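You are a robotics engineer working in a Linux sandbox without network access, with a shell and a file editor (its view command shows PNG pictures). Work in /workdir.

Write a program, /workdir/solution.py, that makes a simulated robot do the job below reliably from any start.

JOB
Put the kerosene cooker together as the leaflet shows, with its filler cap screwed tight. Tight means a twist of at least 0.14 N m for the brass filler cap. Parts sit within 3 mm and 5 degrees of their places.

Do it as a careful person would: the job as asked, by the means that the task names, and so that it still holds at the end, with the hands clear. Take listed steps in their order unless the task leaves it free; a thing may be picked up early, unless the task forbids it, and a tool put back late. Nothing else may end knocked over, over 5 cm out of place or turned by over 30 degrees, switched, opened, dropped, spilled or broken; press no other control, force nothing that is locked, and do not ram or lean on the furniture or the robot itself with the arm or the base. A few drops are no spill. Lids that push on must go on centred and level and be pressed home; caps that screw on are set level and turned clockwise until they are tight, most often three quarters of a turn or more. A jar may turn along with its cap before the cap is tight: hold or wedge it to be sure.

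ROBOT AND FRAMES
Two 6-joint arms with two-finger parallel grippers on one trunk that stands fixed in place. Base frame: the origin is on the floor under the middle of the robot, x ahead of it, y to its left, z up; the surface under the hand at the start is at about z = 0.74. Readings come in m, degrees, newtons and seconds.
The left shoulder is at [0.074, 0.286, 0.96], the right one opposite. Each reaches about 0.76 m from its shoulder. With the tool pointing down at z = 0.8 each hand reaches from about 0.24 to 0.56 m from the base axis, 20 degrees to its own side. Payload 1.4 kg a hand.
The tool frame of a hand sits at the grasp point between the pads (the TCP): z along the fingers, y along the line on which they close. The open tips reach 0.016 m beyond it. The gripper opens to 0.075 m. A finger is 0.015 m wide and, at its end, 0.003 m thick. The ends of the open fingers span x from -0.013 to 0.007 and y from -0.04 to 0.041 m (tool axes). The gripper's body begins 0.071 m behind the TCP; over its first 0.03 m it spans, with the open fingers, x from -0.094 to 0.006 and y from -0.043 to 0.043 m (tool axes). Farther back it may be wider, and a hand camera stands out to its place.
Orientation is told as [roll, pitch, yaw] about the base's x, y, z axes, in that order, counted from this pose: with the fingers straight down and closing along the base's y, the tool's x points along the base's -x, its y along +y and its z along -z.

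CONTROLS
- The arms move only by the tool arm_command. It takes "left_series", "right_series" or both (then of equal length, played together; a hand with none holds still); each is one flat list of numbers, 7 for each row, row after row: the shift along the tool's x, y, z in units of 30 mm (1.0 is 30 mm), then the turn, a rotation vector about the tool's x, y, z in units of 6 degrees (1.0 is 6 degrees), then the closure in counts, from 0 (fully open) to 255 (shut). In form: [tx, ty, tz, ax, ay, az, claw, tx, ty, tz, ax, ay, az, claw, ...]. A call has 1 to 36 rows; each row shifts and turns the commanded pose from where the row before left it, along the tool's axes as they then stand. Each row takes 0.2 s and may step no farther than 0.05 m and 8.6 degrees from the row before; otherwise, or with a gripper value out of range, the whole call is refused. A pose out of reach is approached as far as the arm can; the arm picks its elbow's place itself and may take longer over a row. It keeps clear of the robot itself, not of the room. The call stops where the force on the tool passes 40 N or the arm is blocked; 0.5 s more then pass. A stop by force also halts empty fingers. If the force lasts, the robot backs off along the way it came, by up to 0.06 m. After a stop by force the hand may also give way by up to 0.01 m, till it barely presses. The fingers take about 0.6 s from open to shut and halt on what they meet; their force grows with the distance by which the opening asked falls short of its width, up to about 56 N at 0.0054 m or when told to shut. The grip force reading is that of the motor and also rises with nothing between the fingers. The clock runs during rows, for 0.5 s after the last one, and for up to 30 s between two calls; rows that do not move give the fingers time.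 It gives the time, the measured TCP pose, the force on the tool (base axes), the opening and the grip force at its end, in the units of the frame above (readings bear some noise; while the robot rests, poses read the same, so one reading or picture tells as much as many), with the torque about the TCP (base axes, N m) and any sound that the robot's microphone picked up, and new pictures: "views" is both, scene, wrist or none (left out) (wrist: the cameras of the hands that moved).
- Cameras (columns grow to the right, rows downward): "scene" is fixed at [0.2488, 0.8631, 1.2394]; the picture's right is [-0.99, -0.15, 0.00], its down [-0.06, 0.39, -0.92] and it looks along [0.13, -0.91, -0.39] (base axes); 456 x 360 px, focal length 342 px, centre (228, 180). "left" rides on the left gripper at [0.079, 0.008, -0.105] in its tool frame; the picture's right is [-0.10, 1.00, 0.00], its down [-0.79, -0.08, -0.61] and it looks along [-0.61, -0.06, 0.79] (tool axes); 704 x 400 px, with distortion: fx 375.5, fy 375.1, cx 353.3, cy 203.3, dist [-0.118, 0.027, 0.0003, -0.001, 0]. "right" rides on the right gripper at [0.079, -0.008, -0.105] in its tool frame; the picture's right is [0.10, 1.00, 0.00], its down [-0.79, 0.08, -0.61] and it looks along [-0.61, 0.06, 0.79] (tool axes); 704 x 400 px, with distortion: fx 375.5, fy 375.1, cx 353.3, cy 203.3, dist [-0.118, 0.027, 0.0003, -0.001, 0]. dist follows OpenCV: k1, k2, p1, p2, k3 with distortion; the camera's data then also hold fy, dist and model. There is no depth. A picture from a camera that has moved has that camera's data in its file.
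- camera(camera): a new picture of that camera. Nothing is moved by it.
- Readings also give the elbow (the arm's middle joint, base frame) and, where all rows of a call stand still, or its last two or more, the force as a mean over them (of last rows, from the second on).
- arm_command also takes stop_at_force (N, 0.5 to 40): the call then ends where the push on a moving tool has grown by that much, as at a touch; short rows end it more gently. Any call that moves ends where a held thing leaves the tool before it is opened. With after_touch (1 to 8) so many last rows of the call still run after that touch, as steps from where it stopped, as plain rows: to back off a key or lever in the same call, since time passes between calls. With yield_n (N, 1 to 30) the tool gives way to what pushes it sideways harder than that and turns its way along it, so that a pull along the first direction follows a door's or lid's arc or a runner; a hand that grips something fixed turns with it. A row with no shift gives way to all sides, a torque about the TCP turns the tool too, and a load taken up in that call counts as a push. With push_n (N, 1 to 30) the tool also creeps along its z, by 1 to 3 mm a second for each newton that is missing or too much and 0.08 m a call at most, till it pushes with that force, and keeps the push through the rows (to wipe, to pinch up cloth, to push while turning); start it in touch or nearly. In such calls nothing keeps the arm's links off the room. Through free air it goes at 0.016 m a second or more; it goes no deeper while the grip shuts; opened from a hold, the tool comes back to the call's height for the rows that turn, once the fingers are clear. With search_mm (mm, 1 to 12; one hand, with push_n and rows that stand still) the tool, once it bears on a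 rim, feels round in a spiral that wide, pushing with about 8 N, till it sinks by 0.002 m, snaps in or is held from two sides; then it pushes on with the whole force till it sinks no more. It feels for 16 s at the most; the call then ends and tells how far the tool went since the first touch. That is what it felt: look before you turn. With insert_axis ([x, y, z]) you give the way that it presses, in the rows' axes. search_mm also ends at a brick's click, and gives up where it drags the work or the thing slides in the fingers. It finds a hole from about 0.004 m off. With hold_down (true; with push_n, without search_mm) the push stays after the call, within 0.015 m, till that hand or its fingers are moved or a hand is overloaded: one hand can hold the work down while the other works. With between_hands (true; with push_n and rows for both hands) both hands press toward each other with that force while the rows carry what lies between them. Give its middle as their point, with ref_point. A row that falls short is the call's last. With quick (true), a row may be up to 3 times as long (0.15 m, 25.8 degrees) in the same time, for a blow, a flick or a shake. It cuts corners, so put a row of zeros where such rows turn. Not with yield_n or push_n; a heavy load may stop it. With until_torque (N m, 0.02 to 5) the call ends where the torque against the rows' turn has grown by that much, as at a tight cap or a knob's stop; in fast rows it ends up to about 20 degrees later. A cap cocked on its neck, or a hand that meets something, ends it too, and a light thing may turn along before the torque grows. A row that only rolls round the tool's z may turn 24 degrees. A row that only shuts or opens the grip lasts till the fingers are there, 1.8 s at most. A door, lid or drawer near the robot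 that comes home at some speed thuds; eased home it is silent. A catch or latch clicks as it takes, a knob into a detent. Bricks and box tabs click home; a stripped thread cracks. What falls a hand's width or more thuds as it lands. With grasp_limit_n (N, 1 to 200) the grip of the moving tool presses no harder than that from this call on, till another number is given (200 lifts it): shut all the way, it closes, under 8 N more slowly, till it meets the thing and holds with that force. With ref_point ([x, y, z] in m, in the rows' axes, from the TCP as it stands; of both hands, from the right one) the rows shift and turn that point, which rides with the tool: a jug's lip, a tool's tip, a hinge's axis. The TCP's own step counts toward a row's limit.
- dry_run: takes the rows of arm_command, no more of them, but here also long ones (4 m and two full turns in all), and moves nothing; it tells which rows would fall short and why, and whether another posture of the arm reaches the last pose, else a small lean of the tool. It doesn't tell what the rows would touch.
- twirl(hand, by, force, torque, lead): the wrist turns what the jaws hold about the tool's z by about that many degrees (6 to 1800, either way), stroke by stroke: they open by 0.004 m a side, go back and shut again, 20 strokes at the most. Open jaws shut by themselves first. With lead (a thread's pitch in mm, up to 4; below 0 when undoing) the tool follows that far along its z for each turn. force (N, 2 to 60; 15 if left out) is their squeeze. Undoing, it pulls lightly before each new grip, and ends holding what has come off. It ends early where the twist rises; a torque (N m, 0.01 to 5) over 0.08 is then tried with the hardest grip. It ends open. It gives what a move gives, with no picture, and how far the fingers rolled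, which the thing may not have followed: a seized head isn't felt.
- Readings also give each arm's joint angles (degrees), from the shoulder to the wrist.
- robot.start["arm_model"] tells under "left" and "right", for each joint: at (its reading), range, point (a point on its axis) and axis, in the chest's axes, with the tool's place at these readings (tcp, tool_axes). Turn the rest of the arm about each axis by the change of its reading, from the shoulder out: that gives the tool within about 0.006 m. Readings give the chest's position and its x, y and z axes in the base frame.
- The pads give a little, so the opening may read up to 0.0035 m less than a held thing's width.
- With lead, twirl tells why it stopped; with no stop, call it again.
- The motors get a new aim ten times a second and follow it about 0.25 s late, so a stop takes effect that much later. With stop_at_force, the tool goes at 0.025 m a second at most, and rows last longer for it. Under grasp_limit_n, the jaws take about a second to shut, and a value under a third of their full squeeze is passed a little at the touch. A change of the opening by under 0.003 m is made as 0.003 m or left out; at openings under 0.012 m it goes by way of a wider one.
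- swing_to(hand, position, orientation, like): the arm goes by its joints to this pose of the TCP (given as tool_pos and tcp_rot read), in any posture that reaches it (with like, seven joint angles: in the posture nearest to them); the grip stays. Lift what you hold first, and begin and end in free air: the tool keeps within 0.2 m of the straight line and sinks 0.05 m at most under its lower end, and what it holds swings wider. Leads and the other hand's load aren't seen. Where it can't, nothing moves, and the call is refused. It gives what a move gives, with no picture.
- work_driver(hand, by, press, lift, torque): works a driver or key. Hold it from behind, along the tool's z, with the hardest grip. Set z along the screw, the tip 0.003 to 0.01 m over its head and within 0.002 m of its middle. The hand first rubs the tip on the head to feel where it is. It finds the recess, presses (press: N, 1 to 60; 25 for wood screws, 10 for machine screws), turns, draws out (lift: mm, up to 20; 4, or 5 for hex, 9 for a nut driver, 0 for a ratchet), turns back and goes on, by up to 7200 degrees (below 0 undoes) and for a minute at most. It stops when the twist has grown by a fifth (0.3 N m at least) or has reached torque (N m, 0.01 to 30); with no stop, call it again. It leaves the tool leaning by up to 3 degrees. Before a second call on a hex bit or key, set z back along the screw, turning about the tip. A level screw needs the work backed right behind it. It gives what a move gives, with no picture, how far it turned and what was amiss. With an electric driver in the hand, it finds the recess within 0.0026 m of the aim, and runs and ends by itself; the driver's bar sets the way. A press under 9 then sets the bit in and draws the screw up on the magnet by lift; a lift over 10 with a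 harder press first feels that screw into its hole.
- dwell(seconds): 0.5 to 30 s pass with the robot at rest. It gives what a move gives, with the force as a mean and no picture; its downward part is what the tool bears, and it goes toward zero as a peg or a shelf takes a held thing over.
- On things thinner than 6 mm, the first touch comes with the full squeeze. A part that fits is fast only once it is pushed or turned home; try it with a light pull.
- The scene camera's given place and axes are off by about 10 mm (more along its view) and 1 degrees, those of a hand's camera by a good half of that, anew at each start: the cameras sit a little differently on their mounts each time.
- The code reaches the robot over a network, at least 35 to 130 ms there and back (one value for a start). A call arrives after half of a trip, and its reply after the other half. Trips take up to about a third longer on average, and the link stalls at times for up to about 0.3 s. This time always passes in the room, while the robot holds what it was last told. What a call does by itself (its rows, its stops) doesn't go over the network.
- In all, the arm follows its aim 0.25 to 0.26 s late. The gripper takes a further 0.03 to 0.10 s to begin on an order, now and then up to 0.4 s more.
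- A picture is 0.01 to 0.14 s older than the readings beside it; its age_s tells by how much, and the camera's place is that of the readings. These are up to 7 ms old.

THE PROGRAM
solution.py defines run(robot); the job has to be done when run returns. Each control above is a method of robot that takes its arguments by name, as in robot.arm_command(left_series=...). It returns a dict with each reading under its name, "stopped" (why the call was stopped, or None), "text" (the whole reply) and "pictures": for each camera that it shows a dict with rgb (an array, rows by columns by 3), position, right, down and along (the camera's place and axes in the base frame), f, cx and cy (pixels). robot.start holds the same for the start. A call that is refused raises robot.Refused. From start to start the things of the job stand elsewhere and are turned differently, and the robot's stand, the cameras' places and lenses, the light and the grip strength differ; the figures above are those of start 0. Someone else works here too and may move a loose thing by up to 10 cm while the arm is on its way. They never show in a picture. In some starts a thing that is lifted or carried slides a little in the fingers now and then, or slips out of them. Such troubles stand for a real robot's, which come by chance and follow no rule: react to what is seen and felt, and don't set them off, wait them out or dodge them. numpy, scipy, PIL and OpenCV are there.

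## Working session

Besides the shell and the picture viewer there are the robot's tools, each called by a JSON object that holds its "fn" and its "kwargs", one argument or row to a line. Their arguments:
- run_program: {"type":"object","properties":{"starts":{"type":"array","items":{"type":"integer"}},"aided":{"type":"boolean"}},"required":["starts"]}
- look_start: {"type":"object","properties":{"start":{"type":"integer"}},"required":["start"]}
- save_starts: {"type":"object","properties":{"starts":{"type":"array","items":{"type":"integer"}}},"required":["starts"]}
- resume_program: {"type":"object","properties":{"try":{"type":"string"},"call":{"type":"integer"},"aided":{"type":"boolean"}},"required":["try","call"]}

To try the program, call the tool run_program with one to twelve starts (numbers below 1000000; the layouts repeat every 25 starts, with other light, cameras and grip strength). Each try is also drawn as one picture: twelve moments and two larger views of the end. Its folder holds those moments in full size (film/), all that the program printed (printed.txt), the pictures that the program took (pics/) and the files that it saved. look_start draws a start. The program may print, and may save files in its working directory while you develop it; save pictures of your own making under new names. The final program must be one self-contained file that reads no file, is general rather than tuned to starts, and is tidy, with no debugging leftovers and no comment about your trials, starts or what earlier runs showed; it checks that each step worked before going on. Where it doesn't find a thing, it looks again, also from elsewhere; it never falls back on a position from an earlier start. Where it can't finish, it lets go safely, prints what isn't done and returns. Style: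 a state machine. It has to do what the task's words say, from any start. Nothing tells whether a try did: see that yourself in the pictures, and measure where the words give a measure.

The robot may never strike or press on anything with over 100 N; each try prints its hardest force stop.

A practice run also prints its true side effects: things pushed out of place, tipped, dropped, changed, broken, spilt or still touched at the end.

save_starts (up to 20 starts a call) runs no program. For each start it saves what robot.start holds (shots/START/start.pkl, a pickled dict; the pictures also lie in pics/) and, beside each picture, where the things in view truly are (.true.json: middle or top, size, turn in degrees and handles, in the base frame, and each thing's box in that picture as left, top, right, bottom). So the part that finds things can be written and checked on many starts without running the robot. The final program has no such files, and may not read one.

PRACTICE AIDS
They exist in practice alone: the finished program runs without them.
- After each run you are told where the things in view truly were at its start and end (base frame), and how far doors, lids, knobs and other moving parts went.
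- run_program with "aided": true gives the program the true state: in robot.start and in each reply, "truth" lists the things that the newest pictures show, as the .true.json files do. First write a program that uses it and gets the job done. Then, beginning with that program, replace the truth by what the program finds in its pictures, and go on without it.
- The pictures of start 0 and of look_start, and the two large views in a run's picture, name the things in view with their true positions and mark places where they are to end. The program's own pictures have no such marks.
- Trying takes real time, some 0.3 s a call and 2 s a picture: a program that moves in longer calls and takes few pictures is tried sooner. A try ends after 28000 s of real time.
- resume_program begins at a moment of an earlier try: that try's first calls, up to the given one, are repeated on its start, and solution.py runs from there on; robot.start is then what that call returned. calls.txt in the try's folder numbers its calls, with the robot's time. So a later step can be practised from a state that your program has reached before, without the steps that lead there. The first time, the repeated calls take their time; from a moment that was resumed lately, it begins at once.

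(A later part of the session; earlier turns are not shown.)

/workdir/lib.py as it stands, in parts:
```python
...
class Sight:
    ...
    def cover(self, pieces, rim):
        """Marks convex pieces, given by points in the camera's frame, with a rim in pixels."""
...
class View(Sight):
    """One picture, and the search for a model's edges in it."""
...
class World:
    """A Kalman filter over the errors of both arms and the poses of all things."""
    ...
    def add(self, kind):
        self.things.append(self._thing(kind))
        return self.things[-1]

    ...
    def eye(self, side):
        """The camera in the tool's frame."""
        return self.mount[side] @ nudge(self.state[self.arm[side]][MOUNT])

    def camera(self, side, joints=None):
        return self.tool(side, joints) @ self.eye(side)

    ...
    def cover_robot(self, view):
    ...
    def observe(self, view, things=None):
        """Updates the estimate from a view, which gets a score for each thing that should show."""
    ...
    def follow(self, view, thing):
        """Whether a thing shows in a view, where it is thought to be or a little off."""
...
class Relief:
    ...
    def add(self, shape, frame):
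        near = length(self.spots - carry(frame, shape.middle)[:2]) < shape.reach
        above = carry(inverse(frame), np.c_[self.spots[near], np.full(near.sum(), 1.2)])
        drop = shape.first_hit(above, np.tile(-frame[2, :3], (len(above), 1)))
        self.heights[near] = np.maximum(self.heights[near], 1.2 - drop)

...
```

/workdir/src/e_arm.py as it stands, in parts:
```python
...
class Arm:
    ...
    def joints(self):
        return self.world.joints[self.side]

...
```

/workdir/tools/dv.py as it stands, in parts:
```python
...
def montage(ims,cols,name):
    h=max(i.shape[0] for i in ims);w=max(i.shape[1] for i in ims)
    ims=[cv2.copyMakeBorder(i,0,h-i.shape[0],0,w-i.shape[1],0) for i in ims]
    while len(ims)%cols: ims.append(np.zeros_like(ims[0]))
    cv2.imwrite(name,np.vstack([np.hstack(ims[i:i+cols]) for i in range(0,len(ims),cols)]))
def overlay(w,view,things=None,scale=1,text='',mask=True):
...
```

```bash
cd /workdir/runs; cut -c1-190 016_start0/dev.txt | head -150
```

```text
survey [cap] c0 t0 cpu1 left q[-46.2  21.3  76.1  83.1  89.4 -46. ]
  p0 c5 l w0.0   
  p1 c8 l w0.0   
  p2 c11 l w0.0   
  p3 c14 l w0.0   
  p4 c17 l w0.0   
  p5 c20 l w0.0   
  p6 c24 r w0.0   
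  p7 c27 r w0.0   
  p8 c30 r w0.0   
  p9 c33 r w0.0   
  p10 c36 r w0.0   
  p11 c39 r w0.0   
seek [cap] c40 t60 cpu35 left q[ 33.5  -8.2 106.9  66.9  91.8   8.4] cap
  p12 c43 r w0.0 b63 t53 l19 s42 l46 l49  cap lost: [([0.356, -0.239, 0.762], 0)]
approach [cap] c43 t95 cpu47 left q[ 33.5  -8.3 107.1  66.7  91.8   8.3]
  p13 c46 r w44.3 t56 b60 l9 s49 CAP51 o72 l20  | true [159. -84.  10.] tilt 0 yaw 10.0 err [ 0.5 -0.3 -0. ] est tilt 0.1
  p14 c48 r w44.3 t55 b60 CAP60 s51  | true [159. -84.  10.] tilt 0 yaw 10.0 err [ 0.4 -0.2  0. ] est tilt 0.1
pick [cap] c50 t120 cpu49 right q[ 12.3  30.8 116.4  31.1  88.6  -6.2]
  p15 c51 r w44.3 t56 b58 CAP57 s48  | true [159. -84.  10.] tilt 0 yaw 10.0 err [ 0.4 -0.2  0. ] est tilt 0.2
  p16 c55 r w25.5 t56 b59 s50 CAP71  | true [160. -83.  41.] tilt 0 yaw 10.0 err [-0.1 -0.2  0.3] est tilt 0.4
carry_over [cap] c55 t128 cpu50 right q[ 12.2  26.2 114.6  37.2  88.6  -6.4]
  p17 c59 r w25.5 t54 b76 s42 b40 CAP74 off 3.4 37.0 0.6 | true [  3. -75. 112.] tilt 1 yaw 20.0 err [ 0.1  0.3 -0. ] est tilt 0.6
  p18 c63 l w0.0 t47 b41 l16 l17 l14 s20 CAP42 j62 off 0.8 14.2 0.2 | true [ -1. -77.  89.] tilt 0 yaw 20.0 err [0.5 0.3 0.2] est tilt 0.2
align [cap] c63 t145 cpu53 right q[35.4 35.2 87.3 55.2 87.7  6.2]
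  p19 c67 r w25.5 t53 b77 b41 s37 CAP69 off 1.2 9.9 0.3 | true [ -0. -77.  85.] tilt 0 yaw 20.0 err [ 0.  -0.2 -0.1] est tilt 0.3
  p20 c68 l w0.0 t48 b42 CAP43 j61 l2 l28 l25 s23 off 1.3 10.1 0.2 | true [ -0. -77.  85.] tilt 0 yaw 20.0 err [ 0.1 -0.2  0.1] est tilt 0.2
  p21 c70 r w25.5 t51 b79 b42 s33 CAP68 off 0.7 9.9 0.2 | true [ -1. -76.  85.] tilt 0 yaw 21.0 err [ 0.3  0.  -0.1] est tilt 0.2
  p22 c71 l w0.0 t49 b43 CAP42 j61 l5 l29 l25 s25 off 0.7 9.9 0.1 | true [ -1. -76.  85.] tilt 0 yaw 21.0 err [ 0.3  0.  -0.1] est tilt 0.1
lower [cap] c71 t162 cpu55 right q[35.1 35.8 87.4 54.6 87.5  5.7]
  p23 c75 r w25.5 t52 b80 b43 s37 CAP67 off 0.3 0.2 0.3 | true [ -0. -76.  75.] tilt 0 yaw 20.0 err [ 0.1 -0.3  0.2] est tilt 0.3
  p24 c76 l w0.0 t48 b42 CAP56 j61 l-0 l31 l26 s24 off 0.4 0.4 0.3 | true [ -0. -76.  75.] tilt 0 yaw 20.0 err [ 0.2 -0.4  0.4] est tilt 0.3
release [cap] c76 t172 cpu56 right q[35.1 36.5 88.7 52.7 87.5  5.8]
check [cap] c79 t180 cpu56 right q[35.2 34.4 84.8 58.7 87.5  6.2]
  p25 c80 r w44.5 t52 b76 b42 j83 s40 CAP60 off 0.3 0.4 0.4 | true [ -0. -76.  75.] tilt 0 yaw 20.0 err [ 0.  -0.3  0.4] est tilt 0.4
  p26 c81 l w0.0 t49 b46 j61 l-0 l26 l26 s26 CAP40 off 0.3 0.3 0.1 | true [ -0. -76.  75.] tilt 0 yaw 20.0 err [-0.  -0.3  0.3] est tilt 0.1
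seek [cap] c81 t180 cpu58 right q[35.  34.4 84.9 58.7 87.5  6.1] leg
  p27 c86 r w0.0 t45 b50 CAP40 o38 j57 l32 l29 off 0.2 0.4 0.2 | true [ -0. -76.  75.] tilt 0 yaw 20.0 err [-0.  -0.3  0.4] est tilt 0.2
  p28 c90 r w0.0 b59 l31 l40 off 0.3 0.4 0.3 | true [ -0. -76.  75.] tilt 0 yaw 20.0 err [-0.  -0.3  0.4] est tilt 0.3
  p29 c94 r w0.0 t41 b49 CAP27 b25 o45 j65 l19 l10 s40 i42 l29 off 0.2 0.4 0.3 | true [ -0. -76.  75.] tilt 0 yaw 20.0 err [-0.  -0.3  0.4] est tilt 0.3
screw [cap] c94 t218 cpu68 right q[-41.9 -10.4 121.4  64.   73.7 -67.6]
  strokes right pitch 0 first -255 span 135
  p30 c98 r w44.5 t52 b75 b37 o50 j56 CAP65 off 0.2 0.4 0.2 | true [ -0. -76.  75.] tilt 0 yaw 20.0 err [-0.  -0.2  0.4] est tilt 0.2
  p31 c101 r w44.5 t52 b76 CAP65 b44 o45 j59 off 0.3 0.3 0.3 | true [ -0. -76.  75.] tilt 0 yaw 20.0 err [ 0.  -0.3  0.3] est tilt 0.3
  p32 c106 l w0.0 t50 b51 l37 l24 l21 l23 s29 b53 off 0.3 0.3 0.3 | true [ -0. -76.  75.] tilt 0 yaw 20.0 err [ 0.1 -0.3  0.3] est tilt 0.3
  p33 c110 l w0.0 t50 b56 CAP41 b40 o52 j63 l17 l16 l15 s34 off 0.3 0.3 0.3 | true [ -0. -76.  75.] tilt 0 yaw 20.0 err [ 0.  -0.3  0.3] est tilt 0.3
   sweep c112 M[ 0. -8.  4.] F[-0.7, -0.2, 1.2] w26.0 g25.8 j6 -21 lag [-0.   0.6  0.4 -0.4 -0.5  0.5]
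   sweep c113 M[11.  0. -1.] F[1.4, 0.2, 1.7] w26.0 g25.4 j6 19 lag [ 0.   0.4  0.6 -0.8 -0.2  0.4]
   sweep c114 M[13. -9.  1.] F[-1.5, -1.5, 0.5] w26.0 g25.0 j6 61 lag [ 0.   0.7  0.  -0.2  0.2  0. ]
   sweep c119 M[4. 9. 1.] F[0.2, 1.1, 1.4] w26.0 g26.0 j6 -21 lag [ 0.1  0.3  0.2 -0.4 -0.5  0.4]
   sweep c120 M[15. -2. -3.] F[-1.8, -1.0, 0.2] w26.0 g25.8 j6 19 lag [ 0.   0.6 -0.3 -0.2  0.   0.2]
   sweep c121 M[ 3. -5.  0.] F[-1.8, -0.1, 0.0] w26.0 g25.7 j6 61 lag [-0.   0.5 -0.2 -0.   0.5  0.1]
  p34 c124 l w0.0 t47 b57 CAP38 b40 o52 j63 l11 l20 l17 s33 off 0.3 -0.8 0.3 | true [ -0. -76.  74.] tilt 0 yaw 112.0 err [-0.1 -0.3  0.2] est tilt 0.3
   sweep c127 M[ 5. 12. -1.] F[1.5, 0.2, 2.2] w26.0 g26.2 j6 -21 lag [-0.   0.4  0.4 -0.8 -0.5  0.4]
   sweep c128 M[13.  5.  3.] F[-1.7, -1.2, -0.1] w26.0 g26.2 j6 19 lag [-0.   0.6  0.  -0.6  0.2  0.2]
   sweep c129 M[ 5. -5.  0.] F[-1.4, 0.6, 0.4] w26.0 g26.0 j6 61 lag [ 0.   0.5  0.  -0.3  0.6  0. ]
   sweep c134 M[ -3. -13.   2.] F[-0.3, -0.7, 1.4] w26.0 g26.7 j6 -21 lag [ 0.   0.4  0.2 -0.6 -0.5  0.4]
   sweep c135 M[11. -3.  0.] F[-0.5, -1.7, -0.3] w26.0 g26.7 j6 19 lag [ 0.1  0.5 -0.  -0.6  0.1  0. ]
   sweep c136 M[ 3. -2. -2.] F[-0.9, -0.2, 0.0] w26.0 g27.0 j6 61 lag [-0.   0.5 -0.1 -0.2  0.6 -0. ]
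  p35 c139 l w0.0 t47 b59 CAP38 b41 o51 j62 l15 l19 l18 s34 off 0.3 -1.9 0.3 | true [ -0. -76.  73.] tilt 0 yaw -156.0 err [-0.1 -0.3  0.1] est tilt 0.3
   sweep c142 M[ 3. 12.  3.] F[-0.6, -0.7, 0.6] w26.0 g26.5 j6 -21 lag [ 0.   0.3  0.3 -0.7 -0.4  0.4]
   sweep c143 M[ 3. -6.  6.] F[0.1, 0.3, 1.7] w26.0 g27.0 j6 19 lag [ 0.1  0.3  0.2 -0.8  0.3  0.3]
   sweep c144 M[-4. 13. -1.] F[1.5, 1.7, 1.4] w26.0 g26.7 j6 61 lag [ 0.   0.2  0.2 -0.5  0.8 -0. ]
   sweep c149 M[0. 1. 4.] F[1.7, 1.3, 2.3] w26.0 g26.2 j6 -21 lag [ 0.2  0.6  0.2 -0.7 -0.3  0.4]
   sweep c150 M[14.  1.  1.] F[0.4, -0.2, 1.5] w26.0 g26.3 j6 19 lag [ 0.1  0.6  0.1 -0.8  0.1  0.1]
   sweep c151 M[2. 1. 2.] F[-1.9, -0.7, 1.4] w26.0 g26.4 j6 61 lag [ 0.   0.5  0.2 -0.6  0.7  0.2]
  p36 c154 l w0.0 t49 b59 CAP40 b42 o52 j61 l15 l20 l18 s35 off 0.3 -3.0 0.3 | true [ -0. -76.  72.] tilt 0 yaw -63.0 err [-0.2 -0.3 -0. ] est tilt 0.3
   sweep c157 M[ 1. -3.  8.] F[0.0, 0.3, 1.0] w25.8 g27.3 j6 -21 lag [ 0.2  0.1  0.6 -1.  -0.4  0.3]
   sweep c158 M[5. 7. 1.] F[-0.5, 0.3, 1.1] w25.8 g26.4 j6 19 lag [-0.   0.4  0.1 -0.7  0.1  0.1]
   sweep c159 M[ 6. -5. -1.] F[-1.9, 0.3, 0.4] w25.8 g27.1 j6 61 lag [ 0.   0.2  0.3 -0.6  0.8  0.2]
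   sweep c164 M[-3.  0.  1.] F[-0.1, -0.1, 0.3] w26.2 g26.3 j6 -21 lag [ 0.2  0.4 -0.1 -0.2 -0.1  0.3]
   sweep c165 M[ 6. -1.  0.] F[-2.4, -1.1, 0.1] w26.2 g26.5 j6 19 lag [ 0.1  0.1  0.1 -0.6  0.3  0.2]
   sweep c166 M[ 6. -9. 11.] F[1.7, 1.4, 0.7] w26.2 g26.2 j6 60 lag [-0.   0.1  0.2 -0.2  0.8  1. ]
  p37 c169 l w0.0 t49 b58 b42 o50 j63 l20 l18 l19 s33 CAP37 off 0.3 -4.1 0.3 | true [ -0. -76.  71.] tilt 0 yaw 30.0 err [-0.1 -0.3 -0.1] est tilt 0.3
   sweep c172 M[ 0. -4. 30.] F[-0.6, 0.1, 0.0] w25.8 g31.7 j6 -23 lag [-0.1  0.1  0.3  0.1 -0.2  1.9]
   sweep c173 M[-5. -1. 22.] F[-0.5, -1.0, 0.1] w26.0 g33.3 j6 18 lag [-0.1 -0.1  0.7 -0.4 -0.2  1.4]
  p38 c176 l w0.0 b57 b40 o51 j61 l15 l21 l37 s34 t48 CAP39 off 0.3 -4.2 0.3 | true [ -0. -76.  70.] tilt 0 yaw 20.0 err [-0.1 -0.3  0.8] est tilt 0.3
  p39 c178 r w44.1 t54 b76 b48 o50 s41 CAP59 off 0.3 -4.1 0.2 | true [ -0. -76.  70.] tilt 0 yaw 20.0 err [ 0.  -0.3  0.9] est tilt 0.2
  p40 c179 l w0.0 t47 b59 CAP46 b40 o49 j62 l17 l18 l15 s31 off 0.2 -4.3 0.2 | true [ -0. -76.  70.] tilt 0 yaw 20.0 err [-0.  -0.2  0.7] est tilt 0.2
seek [cap] c179 t487 cpu78 right q[33.6 34.6 86.1 57.3 88.  19.4] leg
  p41 c184 r w0.4 b59 l38 l24 l-0 s46 off 0.2 -4.3 0.2 | true [ -0. -76.  70.] tilt 0 yaw 20.0 err [-0.  -0.2  0.7] est tilt 0.2
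  p42 c188 r w0.4 t42 b58 CAP37 b31 o50 j51 l24 l17 l18 s36 off 0.2 -4.3 0.2 | true [ -0. -76.  70.] tilt 0 yaw 20.0 err [-0.  -0.2  0.7] est tilt 0.2
approach [burner] c188 t509 cpu84 right q[-37.4  -2.6 110.1  63.3  67.6 -60.8]
  p43 c191 r w32.5 b69 o50 j60 BUR43  | true [-207. -143.   39.] tilt 0 yaw -22.0 err [-0.  -1.   0.4] est tilt 0.3
  p44 c194 r w32.5 b71 BUR46 o55 j62  | true [-207. -143.   39.] tilt 0 yaw -22.0 err [ 0.  -1.   0.4] est tilt 0.2
pick [burner] c198 t545 cpu85 right q[61.4 52.9 60.5 53.6 86.7 -3.3]
  p45 c199 r w32.5 b71 BUR45 o57 j68  | true [-207. -143.   39.] tilt 0 yaw -22.0 err [ 0.  -1.   0.4] est tilt 0.2
  p46 c203 r w13.1 b69 o54 j63 BUR43  | true [-208. -143.   70.] tilt 1 yaw -22.0 err [-0.2 -0.6  0.4] est tilt 0.8
carry_over [burner] c203 t553 cpu86 right q[61.3 51.4 56.1 59.  86.9 -3.4]
  p47 c207 r w13.1 t45 b74 o48 j56 s39 BUR48 off 7.1 35.1 1.1 | true [ -5.  -4. 128.] tilt 1 yaw -57.0 err [ 0.3 -0.4  1. ] est tilt 1.1
  p48 c211 l w0.0 t48 b47 c44 BUR31 j58 l13 l11 l21 l31 s19 off 2.0 18.8 0.4 | true [  0.   0. 112.] tilt 1 yaw -58.0 err [-1.2 -1.3  0.8] est tilt 0.4
align [burner] c211 t570 cpu89 right q[29.6 36.7 73.  57.9 87.4  1.1]
  p49 c215 r w13.1 t46 b71 o45 j58 s39 BUR48 off 2.4 14.2 0.4 | true [  0.   2. 108.] tilt 0 yaw -58.0 err [0.8 0.2 0.2] est tilt 0.4
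  p50 c216 l w0.0 t43 b50 c45 BUR31 j56 l10 l17 l24 l24 s14 off 2.5 14.1 0.2 | true [  0.   2. 108.] tilt 0 yaw -58.0 err [0.7 0.3 0.1] est tilt 0.2
  p51 c220 r w13.1 t46 b67 o55 j59 s41 BUR48 off 1.6 15.2 0.5 | true [ -1.  -1. 109.] tilt 0 yaw -57.0 err [ 0.4 -0.3  0.2] est tilt 0.5
  p52 c221 l w0.0 t41 b51 c49 BUR31 j56 l23 l20 l26 l20 s14 off 1.7 14.7 0.2 | true [ -1.  -1. 109.] tilt 0 yaw -57.0 err [ 2.6  1.7 -0.3] est tilt 0.2
  p53 c225 r w13.1 t45 b69 o53 j59 s39 BUR47 off 3.5 15.4 0.4 | true [ -3.  -2. 109.] tilt 1 yaw -57.0 err [ 0.6 -0.2  0.4] est tilt 0.4
  p54 c226 l w0.0 t41 b50 c45 BUR30 j58 l23 l17 l27 l21 s14 off 3.4 15.5 0.3 | true [ -3.  -2. 109.] tilt 1 yaw -57.0 err [ 0.6 -0.1  0.5] est tilt 0.3
  p55 c228 r w13.1 t43 b72 o54 j59 s38 BUR47 off 0.9 13.4 0.1 | true [  0.  -1. 107.] tilt 0 yaw -57.0 err [0.4 0.2 0.4] est tilt 0.1
  p56 c229 l w0.0 t42 b50 c47 BUR33 j55 l23 l15 l26 l19 s14 off 0.9 13.4 0.1 | true [  0.  -1. 107.] tilt 0 yaw -57.0 err [0.3 0.3 0.4] est tilt 0.1
lower [burner] c229 t612 cpu95 right q[29.9 36.8 73.9 56.9 87.9  0.9]
  p57 c233 r w13.1 t44 b72 c52 o47 j61 s38 BUR47 off 0.3 0.5 0.1 | true [-1.  0. 94.] tilt 0 yaw -57.0 err [ 0.9 -0.3  0.5] est tilt 0.1
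  p58 c234 l w0.0 t45 b49 c44 BUR37 j55 l22 l17 l24 l19 s25 off 0.3 0.3 0.0 | true [-1.  0. 94.] tilt 0 yaw -57.0 err [ 0.7 -0.1  0.3] est tilt 0.0
release [burner] c234 t623 cpu96 right q[29.9 37.4 76.  54.2 88.   1. ]
check [burner] c237 t632 cpu96 right q[30.  37.  69.1 62.6 87.9  1.2]
  p59 c238 r w32.1 t51 b68 o50 j61 s39 BUR46 off 0.4 0.6 0.2 | true [-1.  0. 94.] tilt 0 yaw -57.0 err [ 0.9 -0.3  0.6] est tilt 0.2
  p60 c239 l w0.0 t43 b50 c46 BUR35 j54 l24 l17 l27 l21 s24 off 0.3 0.2 0.1 | true [-1.  0. 94.] tilt 0 yaw -57.0 err [ 0.7 -0.1  0.2] est tilt 0.1
seek [burner] c239 t632 cpu98 right q[29.9 37.  69.  62.6 87.9  1.2] leg
  p61 c243 r w0.0 t47 b52 c55 BUR40 j67 l25 l49 l11 s56 off 0.3 0.2 0.1 | true [-1.  0. 94.] tilt 0 yaw -57.0 err [ 0.7 -0.1  0.2] est tilt 0.1
  p62 c246 r w0.0 t41 b52 BUR33 j57 l39 l38 l5 s33 off 0.3 0.2 0.1 | true [-1.  0. 94.] tilt 0 yaw -57.0 err [ 0.7 -0.1  0.2] est tilt 0.1
approach [inner sleeve] c246 t650 cpu105 right q[-37.2   2.  111.4  43.6  79.9 -56.4]
  p63 c250 l w31.9 b76 o55 INN58  | true [-400. -154.   39.] tilt 0 yaw -21.0 err [ 0.4 -2.1  0.6] est tilt 0.2
  p64 c252 l w31.9 b77 INN54 o58  | true [-400. -154.   39.] tilt 0 yaw -21.0 err [ 0.3 -2.   0.6] est tilt 0.2
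pick [inner sleeve] c256 t681 cpu106 left q[-10.6  -1.6 145.1  31.   56.1 -72.2]
  p65 c257 l w31.9 b76 INN50 o55  | true [-400. -154.   39.] tilt 0 yaw -21.0 err [ 0.3 -1.8  0.6] est tilt 0.3
  p66 c261 l w12.7 b79 o56 INN56  | true [-400. -155.   70.] tilt 0 yaw -21.0 err [-0.3 -1.2  0.2] est tilt 0.5
carry_over [inner sleeve] c261 t689 cpu107 left q[-10.4  -6.5 141.   39.9  56.2 -71.5]
  p67 c264 l w12.7 b64 l34 l22 l18 l15 s42 INN57 off 7.2 65.9 1.2 | true [ -6.   2. 203.] tilt 1 yaw -129.0 err [-0.1 -0.1  0.9] est tilt 1.2
  p68 c268 r w0.0 t44 b63 c55 b44 INN39 o44 j56 s42 off 1.4 41.8 0.5 | true [ -1.  -1. 180.] tilt 1 yaw -130.0 err [ 0.   1.4 -0.2] est tilt 0.5
align [inner sleeve] c268 t707 cpu109 left q[-43.2  39.4  57.6  51.4  91.7   1.2]
  p69 c275 l w12.7 t27 b58 b8 l39 l-1 l27 l-3 s41 INN55 off 2.0 12.9 0.3 | true [  1.  -3. 150.] tilt 0 yaw -131.0 err [-1.1  1.1  0.9] est tilt 0.3
  p70 c276 r w0.0 t47 b65 c57 b45 INN41 o38 j57 s42 off 1.9 12.5 0.4 | true [  1.  -3. 150.] tilt 0 yaw -131.0 err [-0.8  1.1  0.5] est tilt 0.4
  p71 c280 l w12.7 t74 b59 b46 l32 l37 l28 l20 s39 INN56 off 1.4 12.4 0.2 | true [  0.  -1. 150.] tilt 0 yaw -130.0 err [ 0.3 -0.3  0.4] est tilt 0.2
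  p72 c281 r w0.0 t46 b63 c56 b44 INN40 o44 j54 s41 off 1.2 12.4 0.1 | true [  0.  -1. 150.] tilt 0 yaw -130.0 err [ 0.5 -0.2  0.4] est tilt 0.1
  p73 c285 l w12.7 t74 b60 b45 l35 l34 l28 l21 s42 INN54 off 2.1 14.3 0.4 | true [ -2.   0. 152.] tilt 0 yaw -130.0 err [0.1 0.2 0.3] est tilt 0.4
  p74 c286 r w0.0 t47 b65 c57 b45 INN43 o41 j55 s41 off 2.0 14.3 0.3 | true [ -2.   0. 152.] tilt 0 yaw -130.0 err [0.3 0.3 0.3] est tilt 0.3
  p75 c290 l w12.7 t72 b59 b48 l37 l31 l28 l22 s42 INN55 off 1.3 10.7 0.3 | true [ -1.  -1. 148.] tilt 0 yaw -130.0 err [0.  0.4 0.7] est tilt 0.3
  p76 c291 r w0.0 t46 b64 c52 b44 INN44 o40 j57 s41 off 1.3 10.8 0.2 | true [ -1.   0. 148.] tilt 0 yaw -130.0 err [-0.  -0.6  0.8] est tilt 0.2
  p77 c295 l w12.7 t70 b59 b46 l29 l38 l33 l19 s40 INN54 off 3.1 9.1 0.5 | true [ -2.  -2. 147.] tilt 0 yaw -130.0 err [ 0.1 -0.1  0.1] est tilt 0.5
  p78 c296 r w0.0 t46 b63 c56 b44 INN41 o40 j54 s42 off 2.9 9.2 0.4 | true [ -2.  -2. 147.] tilt 0 yaw -130.0 err [ 0.2 -0.   0.2] est tilt 0.4
lower [inner sleeve] c296 t779 cpu116 left q[-43.   39.2  65.   45.   92.1   1.2]
  p79 c300 l w12.7 t66 b59 b50 l32 l40 l30 l20 s40 INN50 off 1.3 0.7 0.1 | true [ -1.   0. 138.] tilt 0 yaw -130.0 err [-0.2 -0.3  0.7] est tilt 0.1
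  p80 c301 r w0.0 t45 b65 c48 b45 INN45 o41 j54 s41 off 1.2 0.7 0.1 | true [ -1.   0. 138.] tilt 0 yaw -130.0 err [-0.2 -0.3  0.7] est tilt 0.1
release [inner sleeve] c301 t790 cpu117 left q[-42.9  39.3  66.8  42.7  92.1   0.8]
check [inner sleeve] c304 t799 cpu117 left q[-42.9  39.8  58.9  50.   91.9   0.9]
  p81 c305 l w31.7 t72 b63 b40 l39 l31 l24 s41 INN53 off 1.3 0.3 0.3 | true [ -1.  -1. 138.] tilt 0 yaw -130.0 err [-0.   0.4  0.3] est tilt 0.3
  p82 c306 r w0.0 t46 b64 c51 b46 INN44 o40 j55 s42 off 1.4 0.4 0.2 | true [ -1.  -1. 138.] tilt 0 yaw -130.0 err [-0.1  0.3  0.4] est tilt 0.2
seek [inner sleeve] c306 t799 cpu119 left q[-42.9  39.6  59.2  50.   91.8   0.9] leg
  p83 c310 r w0.0 b62 l32 s43 off 1.4 0.4 0.2 | true [ -1.  -1. 138.] tilt 0 yaw -130.0 err [-0.1  0.3  0.4] est tilt 0.2
  p84 c313 r w0.0 t46 b63 c38 b44 INN38 o36 j54 l7 l31 s40 off 1.4 0.3 0.2 | true [ -1.  -1. 138.] tilt 0 yaw -130.0 err [-0.1  0.3  0.3] est tilt 0.2
approach [outer sleeve] c313 t818 cpu125 left q[ 33.4  -8.2 106.7  66.1  92.    8. ]
  p85 c317 l w14.6 t57 b72 j51 OUT58  | true [-340.   75.   37.] tilt 0 yaw 37.0 err [-0.4 -1.4  0.2] est tilt 0.3
  p86 c321 l w14.6 t46 b61 OUT51 j56  | true [-340.   75.   37.] tilt 0 yaw 37.0 err [-0.6 -1.4  0.2] est tilt 0.3
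pick [outer sleeve] c324 t852 cpu126 left q[ -8.2  29.3 108.5  10.5  93.9   3.4]
  p87 c325 l w14.6 t53 b59 OUT48 j60  | true [-340.   75.   37.] tilt 0 yaw 37.0 err [-0.8 -1.4  0.2] est tilt 0.2
  p88 c329 l w2.3 t43 b62 j55 OUT51  | true [-341.   73.   68.] tilt 1 yaw 40.0 err [-0.5 -1.1 -0.2] est tilt 0.9
carry_over [outer sleeve] c329 t860 cpu127 left q[ -8.3  25.8 105.8  16.7  94.    3.2]
  p89 c333 l w2.3 b64 l24 l28 l25 l18 s39 OUT49 off 6.5 96.6 1.7 | true [ -5.   0. 232.] tilt 2 yaw -6.0 err [-0.7 -0.7  0.6] est tilt 1.7
  p90 c340 r w0.0 t45 b61 c60 b41 i41 OUT48 j65 off 0.7 82.9 0.2 | true [  1.  -1. 219.] tilt 1 yaw -7.0 err [-0.5  0.8  0. ] est tilt 0.2
align [outer sleeve] c340 t890 cpu130 left q[-44.5  40.2  46.5  61.8 101.5  10.7]
```

```bash
cd /workdir/runs; f(){ sed -E 's/ cpu[0-9]+//; s/ [tbjoisc]-?[0-9]+ / /g; s/ [tbjois]-?[0-9]+ / /g; s/ yaw -?[0-9.]+//; s/ q\[.*\]//' | cut -c1-150; }; sed -n '/approach \[leg\]/,$p' 016_start0/dev.txt | f | head -70; echo ======; sed -n '/approach \[leg\]/,$p' 016_start7/dev.txt | f | head -12;  grep -B4 -A3 STOP 016_start7/dev.txt | cut -c1-170; grep strokes 016_start*/dev.txt
```

```text
approach [leg] right
  p119 r w28.1 l30 l15 l4 LEG33  | true [ 345. -145.   75.] tilt 0 err [-0.6 -3.6 10.8] est tilt 2.4
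  p120 r w28.1 l49 l10 l2 LEG54  | true [ 345. -145.   75.] tilt 0 err [1.  0.9 2.1] est tilt 0.7
pick [leg] right
  p121 r w28.1 LEG54 l42 l19 l5  | true [ 345. -145.   75.] tilt 0 err [1.1 1.3 1.3] est tilt 0.6
  p122 r w11.8 l47 l14 l13 LEG68  | true [ 344. -146.  105.] tilt 0 err [1.5 1.  1. ] est tilt 1.3
carry_over [leg] right
  p123 r w11.8 LEG58 off 5.8 48.7 0.1 | true [-50.  58. 178.] tilt 1 err [-0.1 -0.2  1.2] est tilt 0.1
  p124 l w0.0 j52 l-15 l-6 LEG40 off 1.3 21.3 1.0 | true [-56.  55. 151.] tilt 1 err [-0.3 -0.1  0.8] est tilt 1.0
align [leg] right
  p125 r w11.8 LEG38 off 1.7 18.5 0.3 | true [-57.  55. 148.] tilt 0 err [ 0.5 -0.3  1. ] est tilt 0.3
  p126 l w0.0 j47 LEG40 l-12 l-11 off 1.6 18.6 0.2 | true [-57.  55. 148.] tilt 0 err [ 0.5 -0.2  1.1] est tilt 0.2
  p127 r w11.8 LEG38 off 1.0 18.0 0.2 | true [-56.  55. 148.] tilt 0 err [ 0.  -0.1  0.5] est tilt 0.2
  p128 l w0.0 j52 LEG42 l-13 l-12 off 0.8 18.0 0.1 | true [-56.  55. 148.] tilt 0 err [ 0.  -0.   0.5] est tilt 0.1
lower [leg] right
  p129 r w11.8 j39 LEG32 off 0.7 1.5 0.2 | true [-55.  56. 132.] tilt 0 err [ 0.  0. -0.] est tilt 0.2
  p130 l w0.0 j56 LEG48 l-10 l-3 off 0.3 1.4 0.3 | true [-55.  56. 132.] tilt 0 err [-0.1 -0.2 -0.1] est tilt 0.3
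release [leg] right
check [leg] right
  p131 r w27.7 LEG41 off 2.1 2.1 0.4 | true [-55.  55. 130.] tilt 0 err [ 1.3 -2.   2.6] est tilt 0.4
  p132 l w0.0 j52 l-12 l-8 LEG40 off 0.1 -0.3 0.1 | true [-55.  55. 130.] tilt 0 err [-0.2  0.1  0.2] est tilt 0.1
seek [leg] right leg
  p133 r w0.0 l30 l6 off 0.1 -0.2 0.1 | true [-55.  55. 130.] tilt 0 err [-0.2  0.1  0.3] est tilt 0.1
  p134 r w0.0 l23 l19 off 0.1 -0.2 0.1 | true [-55.  55. 130.] tilt 0 err [-0.2  0.1  0.3] est tilt 0.1
seek [leg] right leg
  p135 r w0.0 i28 LEG23 l34 l26 off 0.1 -0.2 0.1 | true [-55.  55. 130.] tilt 0 err [-0.2  0.1  0.3] est tilt 0.1
  p136 r w0.0 l31 l43 off 0.1 -0.2 0.1 | true [-55.  55. 130.] tilt 0 err [-0.2  0.1  0.3] est tilt 0.1
  p137 r w0.0 j37 l4 off 0.1 -0.2 0.1 | true [-55.  55. 130.] tilt 0 err [-0.2  0.1  0.3] est tilt 0.1
approach [leg] right
  p138 r w27.9 l32 l24 LEG39  | true [345. -75.  75.] tilt 0 err [-2.  -4.8 12.8] est tilt 0.6
  p139 r w27.9 LEG31 l43 l26  | true [345. -75.  75.] tilt 0 err [-1.9 -5.  12.7] est tilt 0.6
pick [leg] right
  p140 r w27.9 LEG32 l35 l24  | true [345. -75.  75.] tilt 0 err [-2.  -5.2 12.7] est tilt 0.5
  TROUBLE the fingers did not close on the leg as they should
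recover [leg] right
seek [leg] right leg
  p141 r w0.0 b52 l25 l9 l16  leg lost: [([0.495, -0.025, 0.882], 0), ([0.373, -0.433, 0.828], 9), ([0.435, -0.425, 0.827], 0), ([0.505, -0.425, 0.827
  p142 r w0.0 l25 l24  leg lost: [([0.495, -0.025, 0.882], 0), ([0.373, -0.433, 0.828], 9), ([0.435, -0.425, 0.827], 0), ([0.505, -0.425, 0.827], 0)]
  p143 r w0.0 b54 l4 l27 l-4  leg lost: [([0.495, -0.025, 0.882], 0), ([0.373, -0.433, 0.828], 9), ([0.435, -0.425, 0.827], 0), ([0.505, -0.425, 0.827
  p144 r w0.0 l32 l25  leg lost: [([0.495, -0.025, 0.882], 0), ([0.373, -0.433, 0.828], 9), ([0.435, -0.425, 0.827], 0), ([0.505, -0.425, 0.827], 0)]
  p145 r w0.0 l19 l17  leg lost: [([0.495, -0.025, 0.882], 0), ([0.373, -0.433, 0.828], 9), ([0.435, -0.425, 0.827], 0), ([0.505, -0.425, 0.827], 0)]
  p146 r w0.0 b49  leg lost: [([0.495, -0.025, 0.882], 0), ([0.373, -0.433, 0.828], 9), ([0.435, -0.425, 0.827], 0), ([0.505, -0.425, 0.827], 0)]
  p147 r w0.0 b54  leg lost: [([0.495, -0.025, 0.882], 0), ([0.373, -0.433, 0.828], 9), ([0.435, -0.425, 0.827], 0), ([0.505, -0.425, 0.827], 0)]
  p148 l w0.0 l15 l19  leg lost: [([0.495, -0.025, 0.882], 0), ([0.373, -0.433, 0.828], 9), ([0.435, -0.425, 0.827], 0), ([0.505, -0.425, 0.827], 0)]
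  p149 l w0.0 j62 l49  leg lost: [([0.495, -0.025, 0.882], 0), ([0.373, -0.433, 0.828], 9), ([0.435, -0.425, 0.827], 0), ([0.505, -0.425, 0.827], 0)]
  p150 l w0.0  leg lost: [([0.495, -0.025, 0.882], 0), ([0.373, -0.433, 0.828], 9), ([0.435, -0.425, 0.827], 0), ([0.505, -0.425, 0.827], 0)]
  p151 r w0.0 l28 l19  leg lost: [([0.495, -0.025, 0.882], 0), ([0.373, -0.433, 0.828], 9), ([0.435, -0.425, 0.827], 0), ([0.505, -0.425, 0.827], 0)]
approach [leg] right
  p152 r w27.9 LEG5  | true [345.  65.  75.] tilt 0 err [  1.3   0.7 160.4] est tilt 0.2
  TROUBLE the leg is not where it was
recover [leg] right
seek [leg] right leg
  p153 r w0.0 l33 l22  leg lost: [([0.495, -0.025, 0.882], 0), ([0.373, -0.433, 0.828], 9), ([0.435, -0.425, 0.827], 0), ([0.505, -0.425, 0.827], 0)]
  p154 r w0.0 l8 l28  leg lost: [([0.495, -0.025, 0.882], 0), ([0.373, -0.433, 0.828], 9), ([0.435, -0.425, 0.827], 0), ([0.505, -0.425, 0.827], 0)]
  p155 r w0.0 l51 l30  leg lost: [([0.495, -0.025, 0.882], 0), ([0.373, -0.433, 0.828], 9), ([0.435, -0.425, 0.827], 0), ([0.505, -0.425, 0.827], 0)]
approach [leg] right
  TROUBLE no grasp takes the leg to its place
recover [leg] right
approach [leg] right
  TROUBLE no grasp takes the leg to its place
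recover [leg] right
approach [leg] right
  TROUBLE no grasp takes the leg to its place
recover [leg] right
approach [leg] right
  TROUBLE no grasp takes the leg to its place
finish [leg] right
======
approach [leg] left
  p111 r w28.1 b51 l-3 l12 l7  | true [ 349.4 -134.9   75. ] tilt 0 err [-2.3 -3.7 13.9] est tilt 0.2
  TROUBLE the leg is not where it was
recover [leg] right
seek [leg] right leg
  p112 r w0.0 b55 l25 l30  leg lost: [([0.348, -0.229, 0.827], 0), ([0.418, -0.228, 0.827], 0), ([0.488, -0.228, 0.827], 0), ([0.558, -0.227, 0.827], 
  p113 r w0.0 l45 l21 l18  leg lost: [([0.348, -0.229, 0.827], 0), ([0.418, -0.228, 0.827], 0), ([0.488, -0.228, 0.827], 0), ([0.558, -0.227, 0.827], 
approach [leg] right
  p114 r w28.1 b50 l9 l7 l2 LEG-1  | true [ 349.4 -134.9   75. ] tilt 0 err [ 1.8 -4.4 14.5] est tilt 0.0
  TROUBLE the leg is not where it was
recover [leg] right
seek [leg] right leg
   sweep c177 M[ -3. -12.  14.] F[-0.1, 0.0, 1.2] w25.9 g30.5 j6 58 lag [-0.1  0.1  0.2 -0.1  0.1  0.9]
  p38 c180 r w0.0 b57 b25 i32 o12 s29 t43 CAP46 off 0.1 -4.4 0.3 | true [  1. -76.  70.] tilt 0 yaw 160.0 err [-1.2  0.   0.6] est tilt 0.3
   sweep c183 M[-4. -4. 24.] F[-2.6, 0.9, 0.3] w25.9 g39.3 j6 -25 lag [-0.2  0.4 -0.   0.6 -0.4  1.2]
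   sweep c184 M[ -1. -14.   6.] F[-2.6, 1.1, -0.4] w24.6 g32.7 j6 17 lag [ 0.1  0.4  0.4  1.3 -0.6  0.3]
  STOP 185 stopped in row 6 (left hand): the held thing left the tool; the commanded pose is now the measured one
  TROUBLE the left hand is held up
recover [cap] c185 t526 cpu85 left q[-30.4  43.7  78.9  56.3  95.   40.9]
screw [cap] c186 t530 cpu85 left q[-30.4  41.9  75.1  63.1  94.7  40.9]
--
  p39 c191 l w44.0 t52 b76 b39 j62 s39 CAP60 off 0.4 -4.4 0.2 | true [ -0. -76.  70.] tilt 0 yaw 160.0 err [-0.4 -0.1  0.6] est tilt 0.2
  p40 c194 l w44.0 t49 b78 CAP60 b41 j71 s30 off 0.4 -4.5 0.3 | true [ -0. -76.  70.] tilt 0 yaw 160.0 err [-0.3 -0.1  0.5] est tilt 0.3
  p41 c200 r w0.0 t50 b73 CAP36 b27 o18 j66 off 0.3 -4.4 0.3 | true [ -0. -76.  70.] tilt 0 yaw 160.0 err [-0.3 -0.1  0.6] est tilt 0.3
   sweep c202 M[ 0. -3. 11.] F[0.2, -0.1, 2.1] w25.9 g25.9 j6 -24 lag [-0.2  0.8  0.4 -0.2 -0.3  1.1]
  STOP 203 stopped in row 15 (left hand): the held thing left the tool; the commanded pose is now the measured one
  TROUBLE the left hand is held up
recover [cap] c203 t583 cpu88 left q[-27.7  45.4  75.   57.6  93.7  17.1]
screw [cap] c204 t587 cpu88 left q[-27.8  43.9  71.1  64.3  93.4  17. ]
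016_start0/dev.txt:  strokes right pitch 0 first -255 span 135
016_start5/dev.txt:  strokes left pitch 0 first -330 span 150
016_start7/dev.txt:  strokes left pitch 0 first -315 span 135
016_start7/dev.txt:  strokes left pitch 0 first -315 span 135
016_start7/dev.txt:  strokes left pitch 0 first -315 span 135
```

```bash
cd /workdir/tools; cat >> dv.py <<'E'

def load(name):
    log=pickle.load(open(f'/workdir/runs/{name}/log.pkl','rb'))
    return log
def pic(p):
    q=dict(p['pic'])
    if q['rgb'].ndim<3 or q['rgb'].shape[0]>1000: q['rgb']=cv2.imdecode(q['rgb'],1)
    return q
def rebuild(log,k,post=True):
    """the world as it stood at picture k"""
    p=log['pics'][k];w=World(log['start']);state,cover,things=p['pre']
    for kind,base,parent in things: w.add(kind)
    for t,(kind,base,parent) in zip(w.things,things): t.base=base;t.parent=w.things[parent] if isinstance(parent,int) else parent
    w.state=state.copy();w.cover=cover.astype(float);w.cover=(w.cover+w.cover.T)/2+1e-11*np.eye(len(state));w.joints=dict(p['joints']);w.width=dict(p['width'])
    v=View(pic(p),p['side'],w.joints[p['side']].copy());w.cover_robot(v);v.camera=w.camera(v.side)
    if post:
        w.observe(v)
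        if p.get('focus') is not None: w.follow(v,w.things[p['focus']])
    return w,v,v.scores
E
cat > r5.py <<'E'
# r5.py run k k k ... : overlays
from dv import *
log=load(sys.argv[1]);ims=[]
for k in map(int,sys.argv[2:]):
    w,v,sc=rebuild(log,k);ims.append(overlay(w,v,text=f'{k} '+' '.join('%s%.0f'%(t.kind[0],100*s) for t,s in sc.items())))
montage(ims,2,'/workdir/v/a.png')
E
export OMP_NUM_THREADS=1; python3 r5.py 016_start0 28 41 61 69
```

```text
(no output)
```

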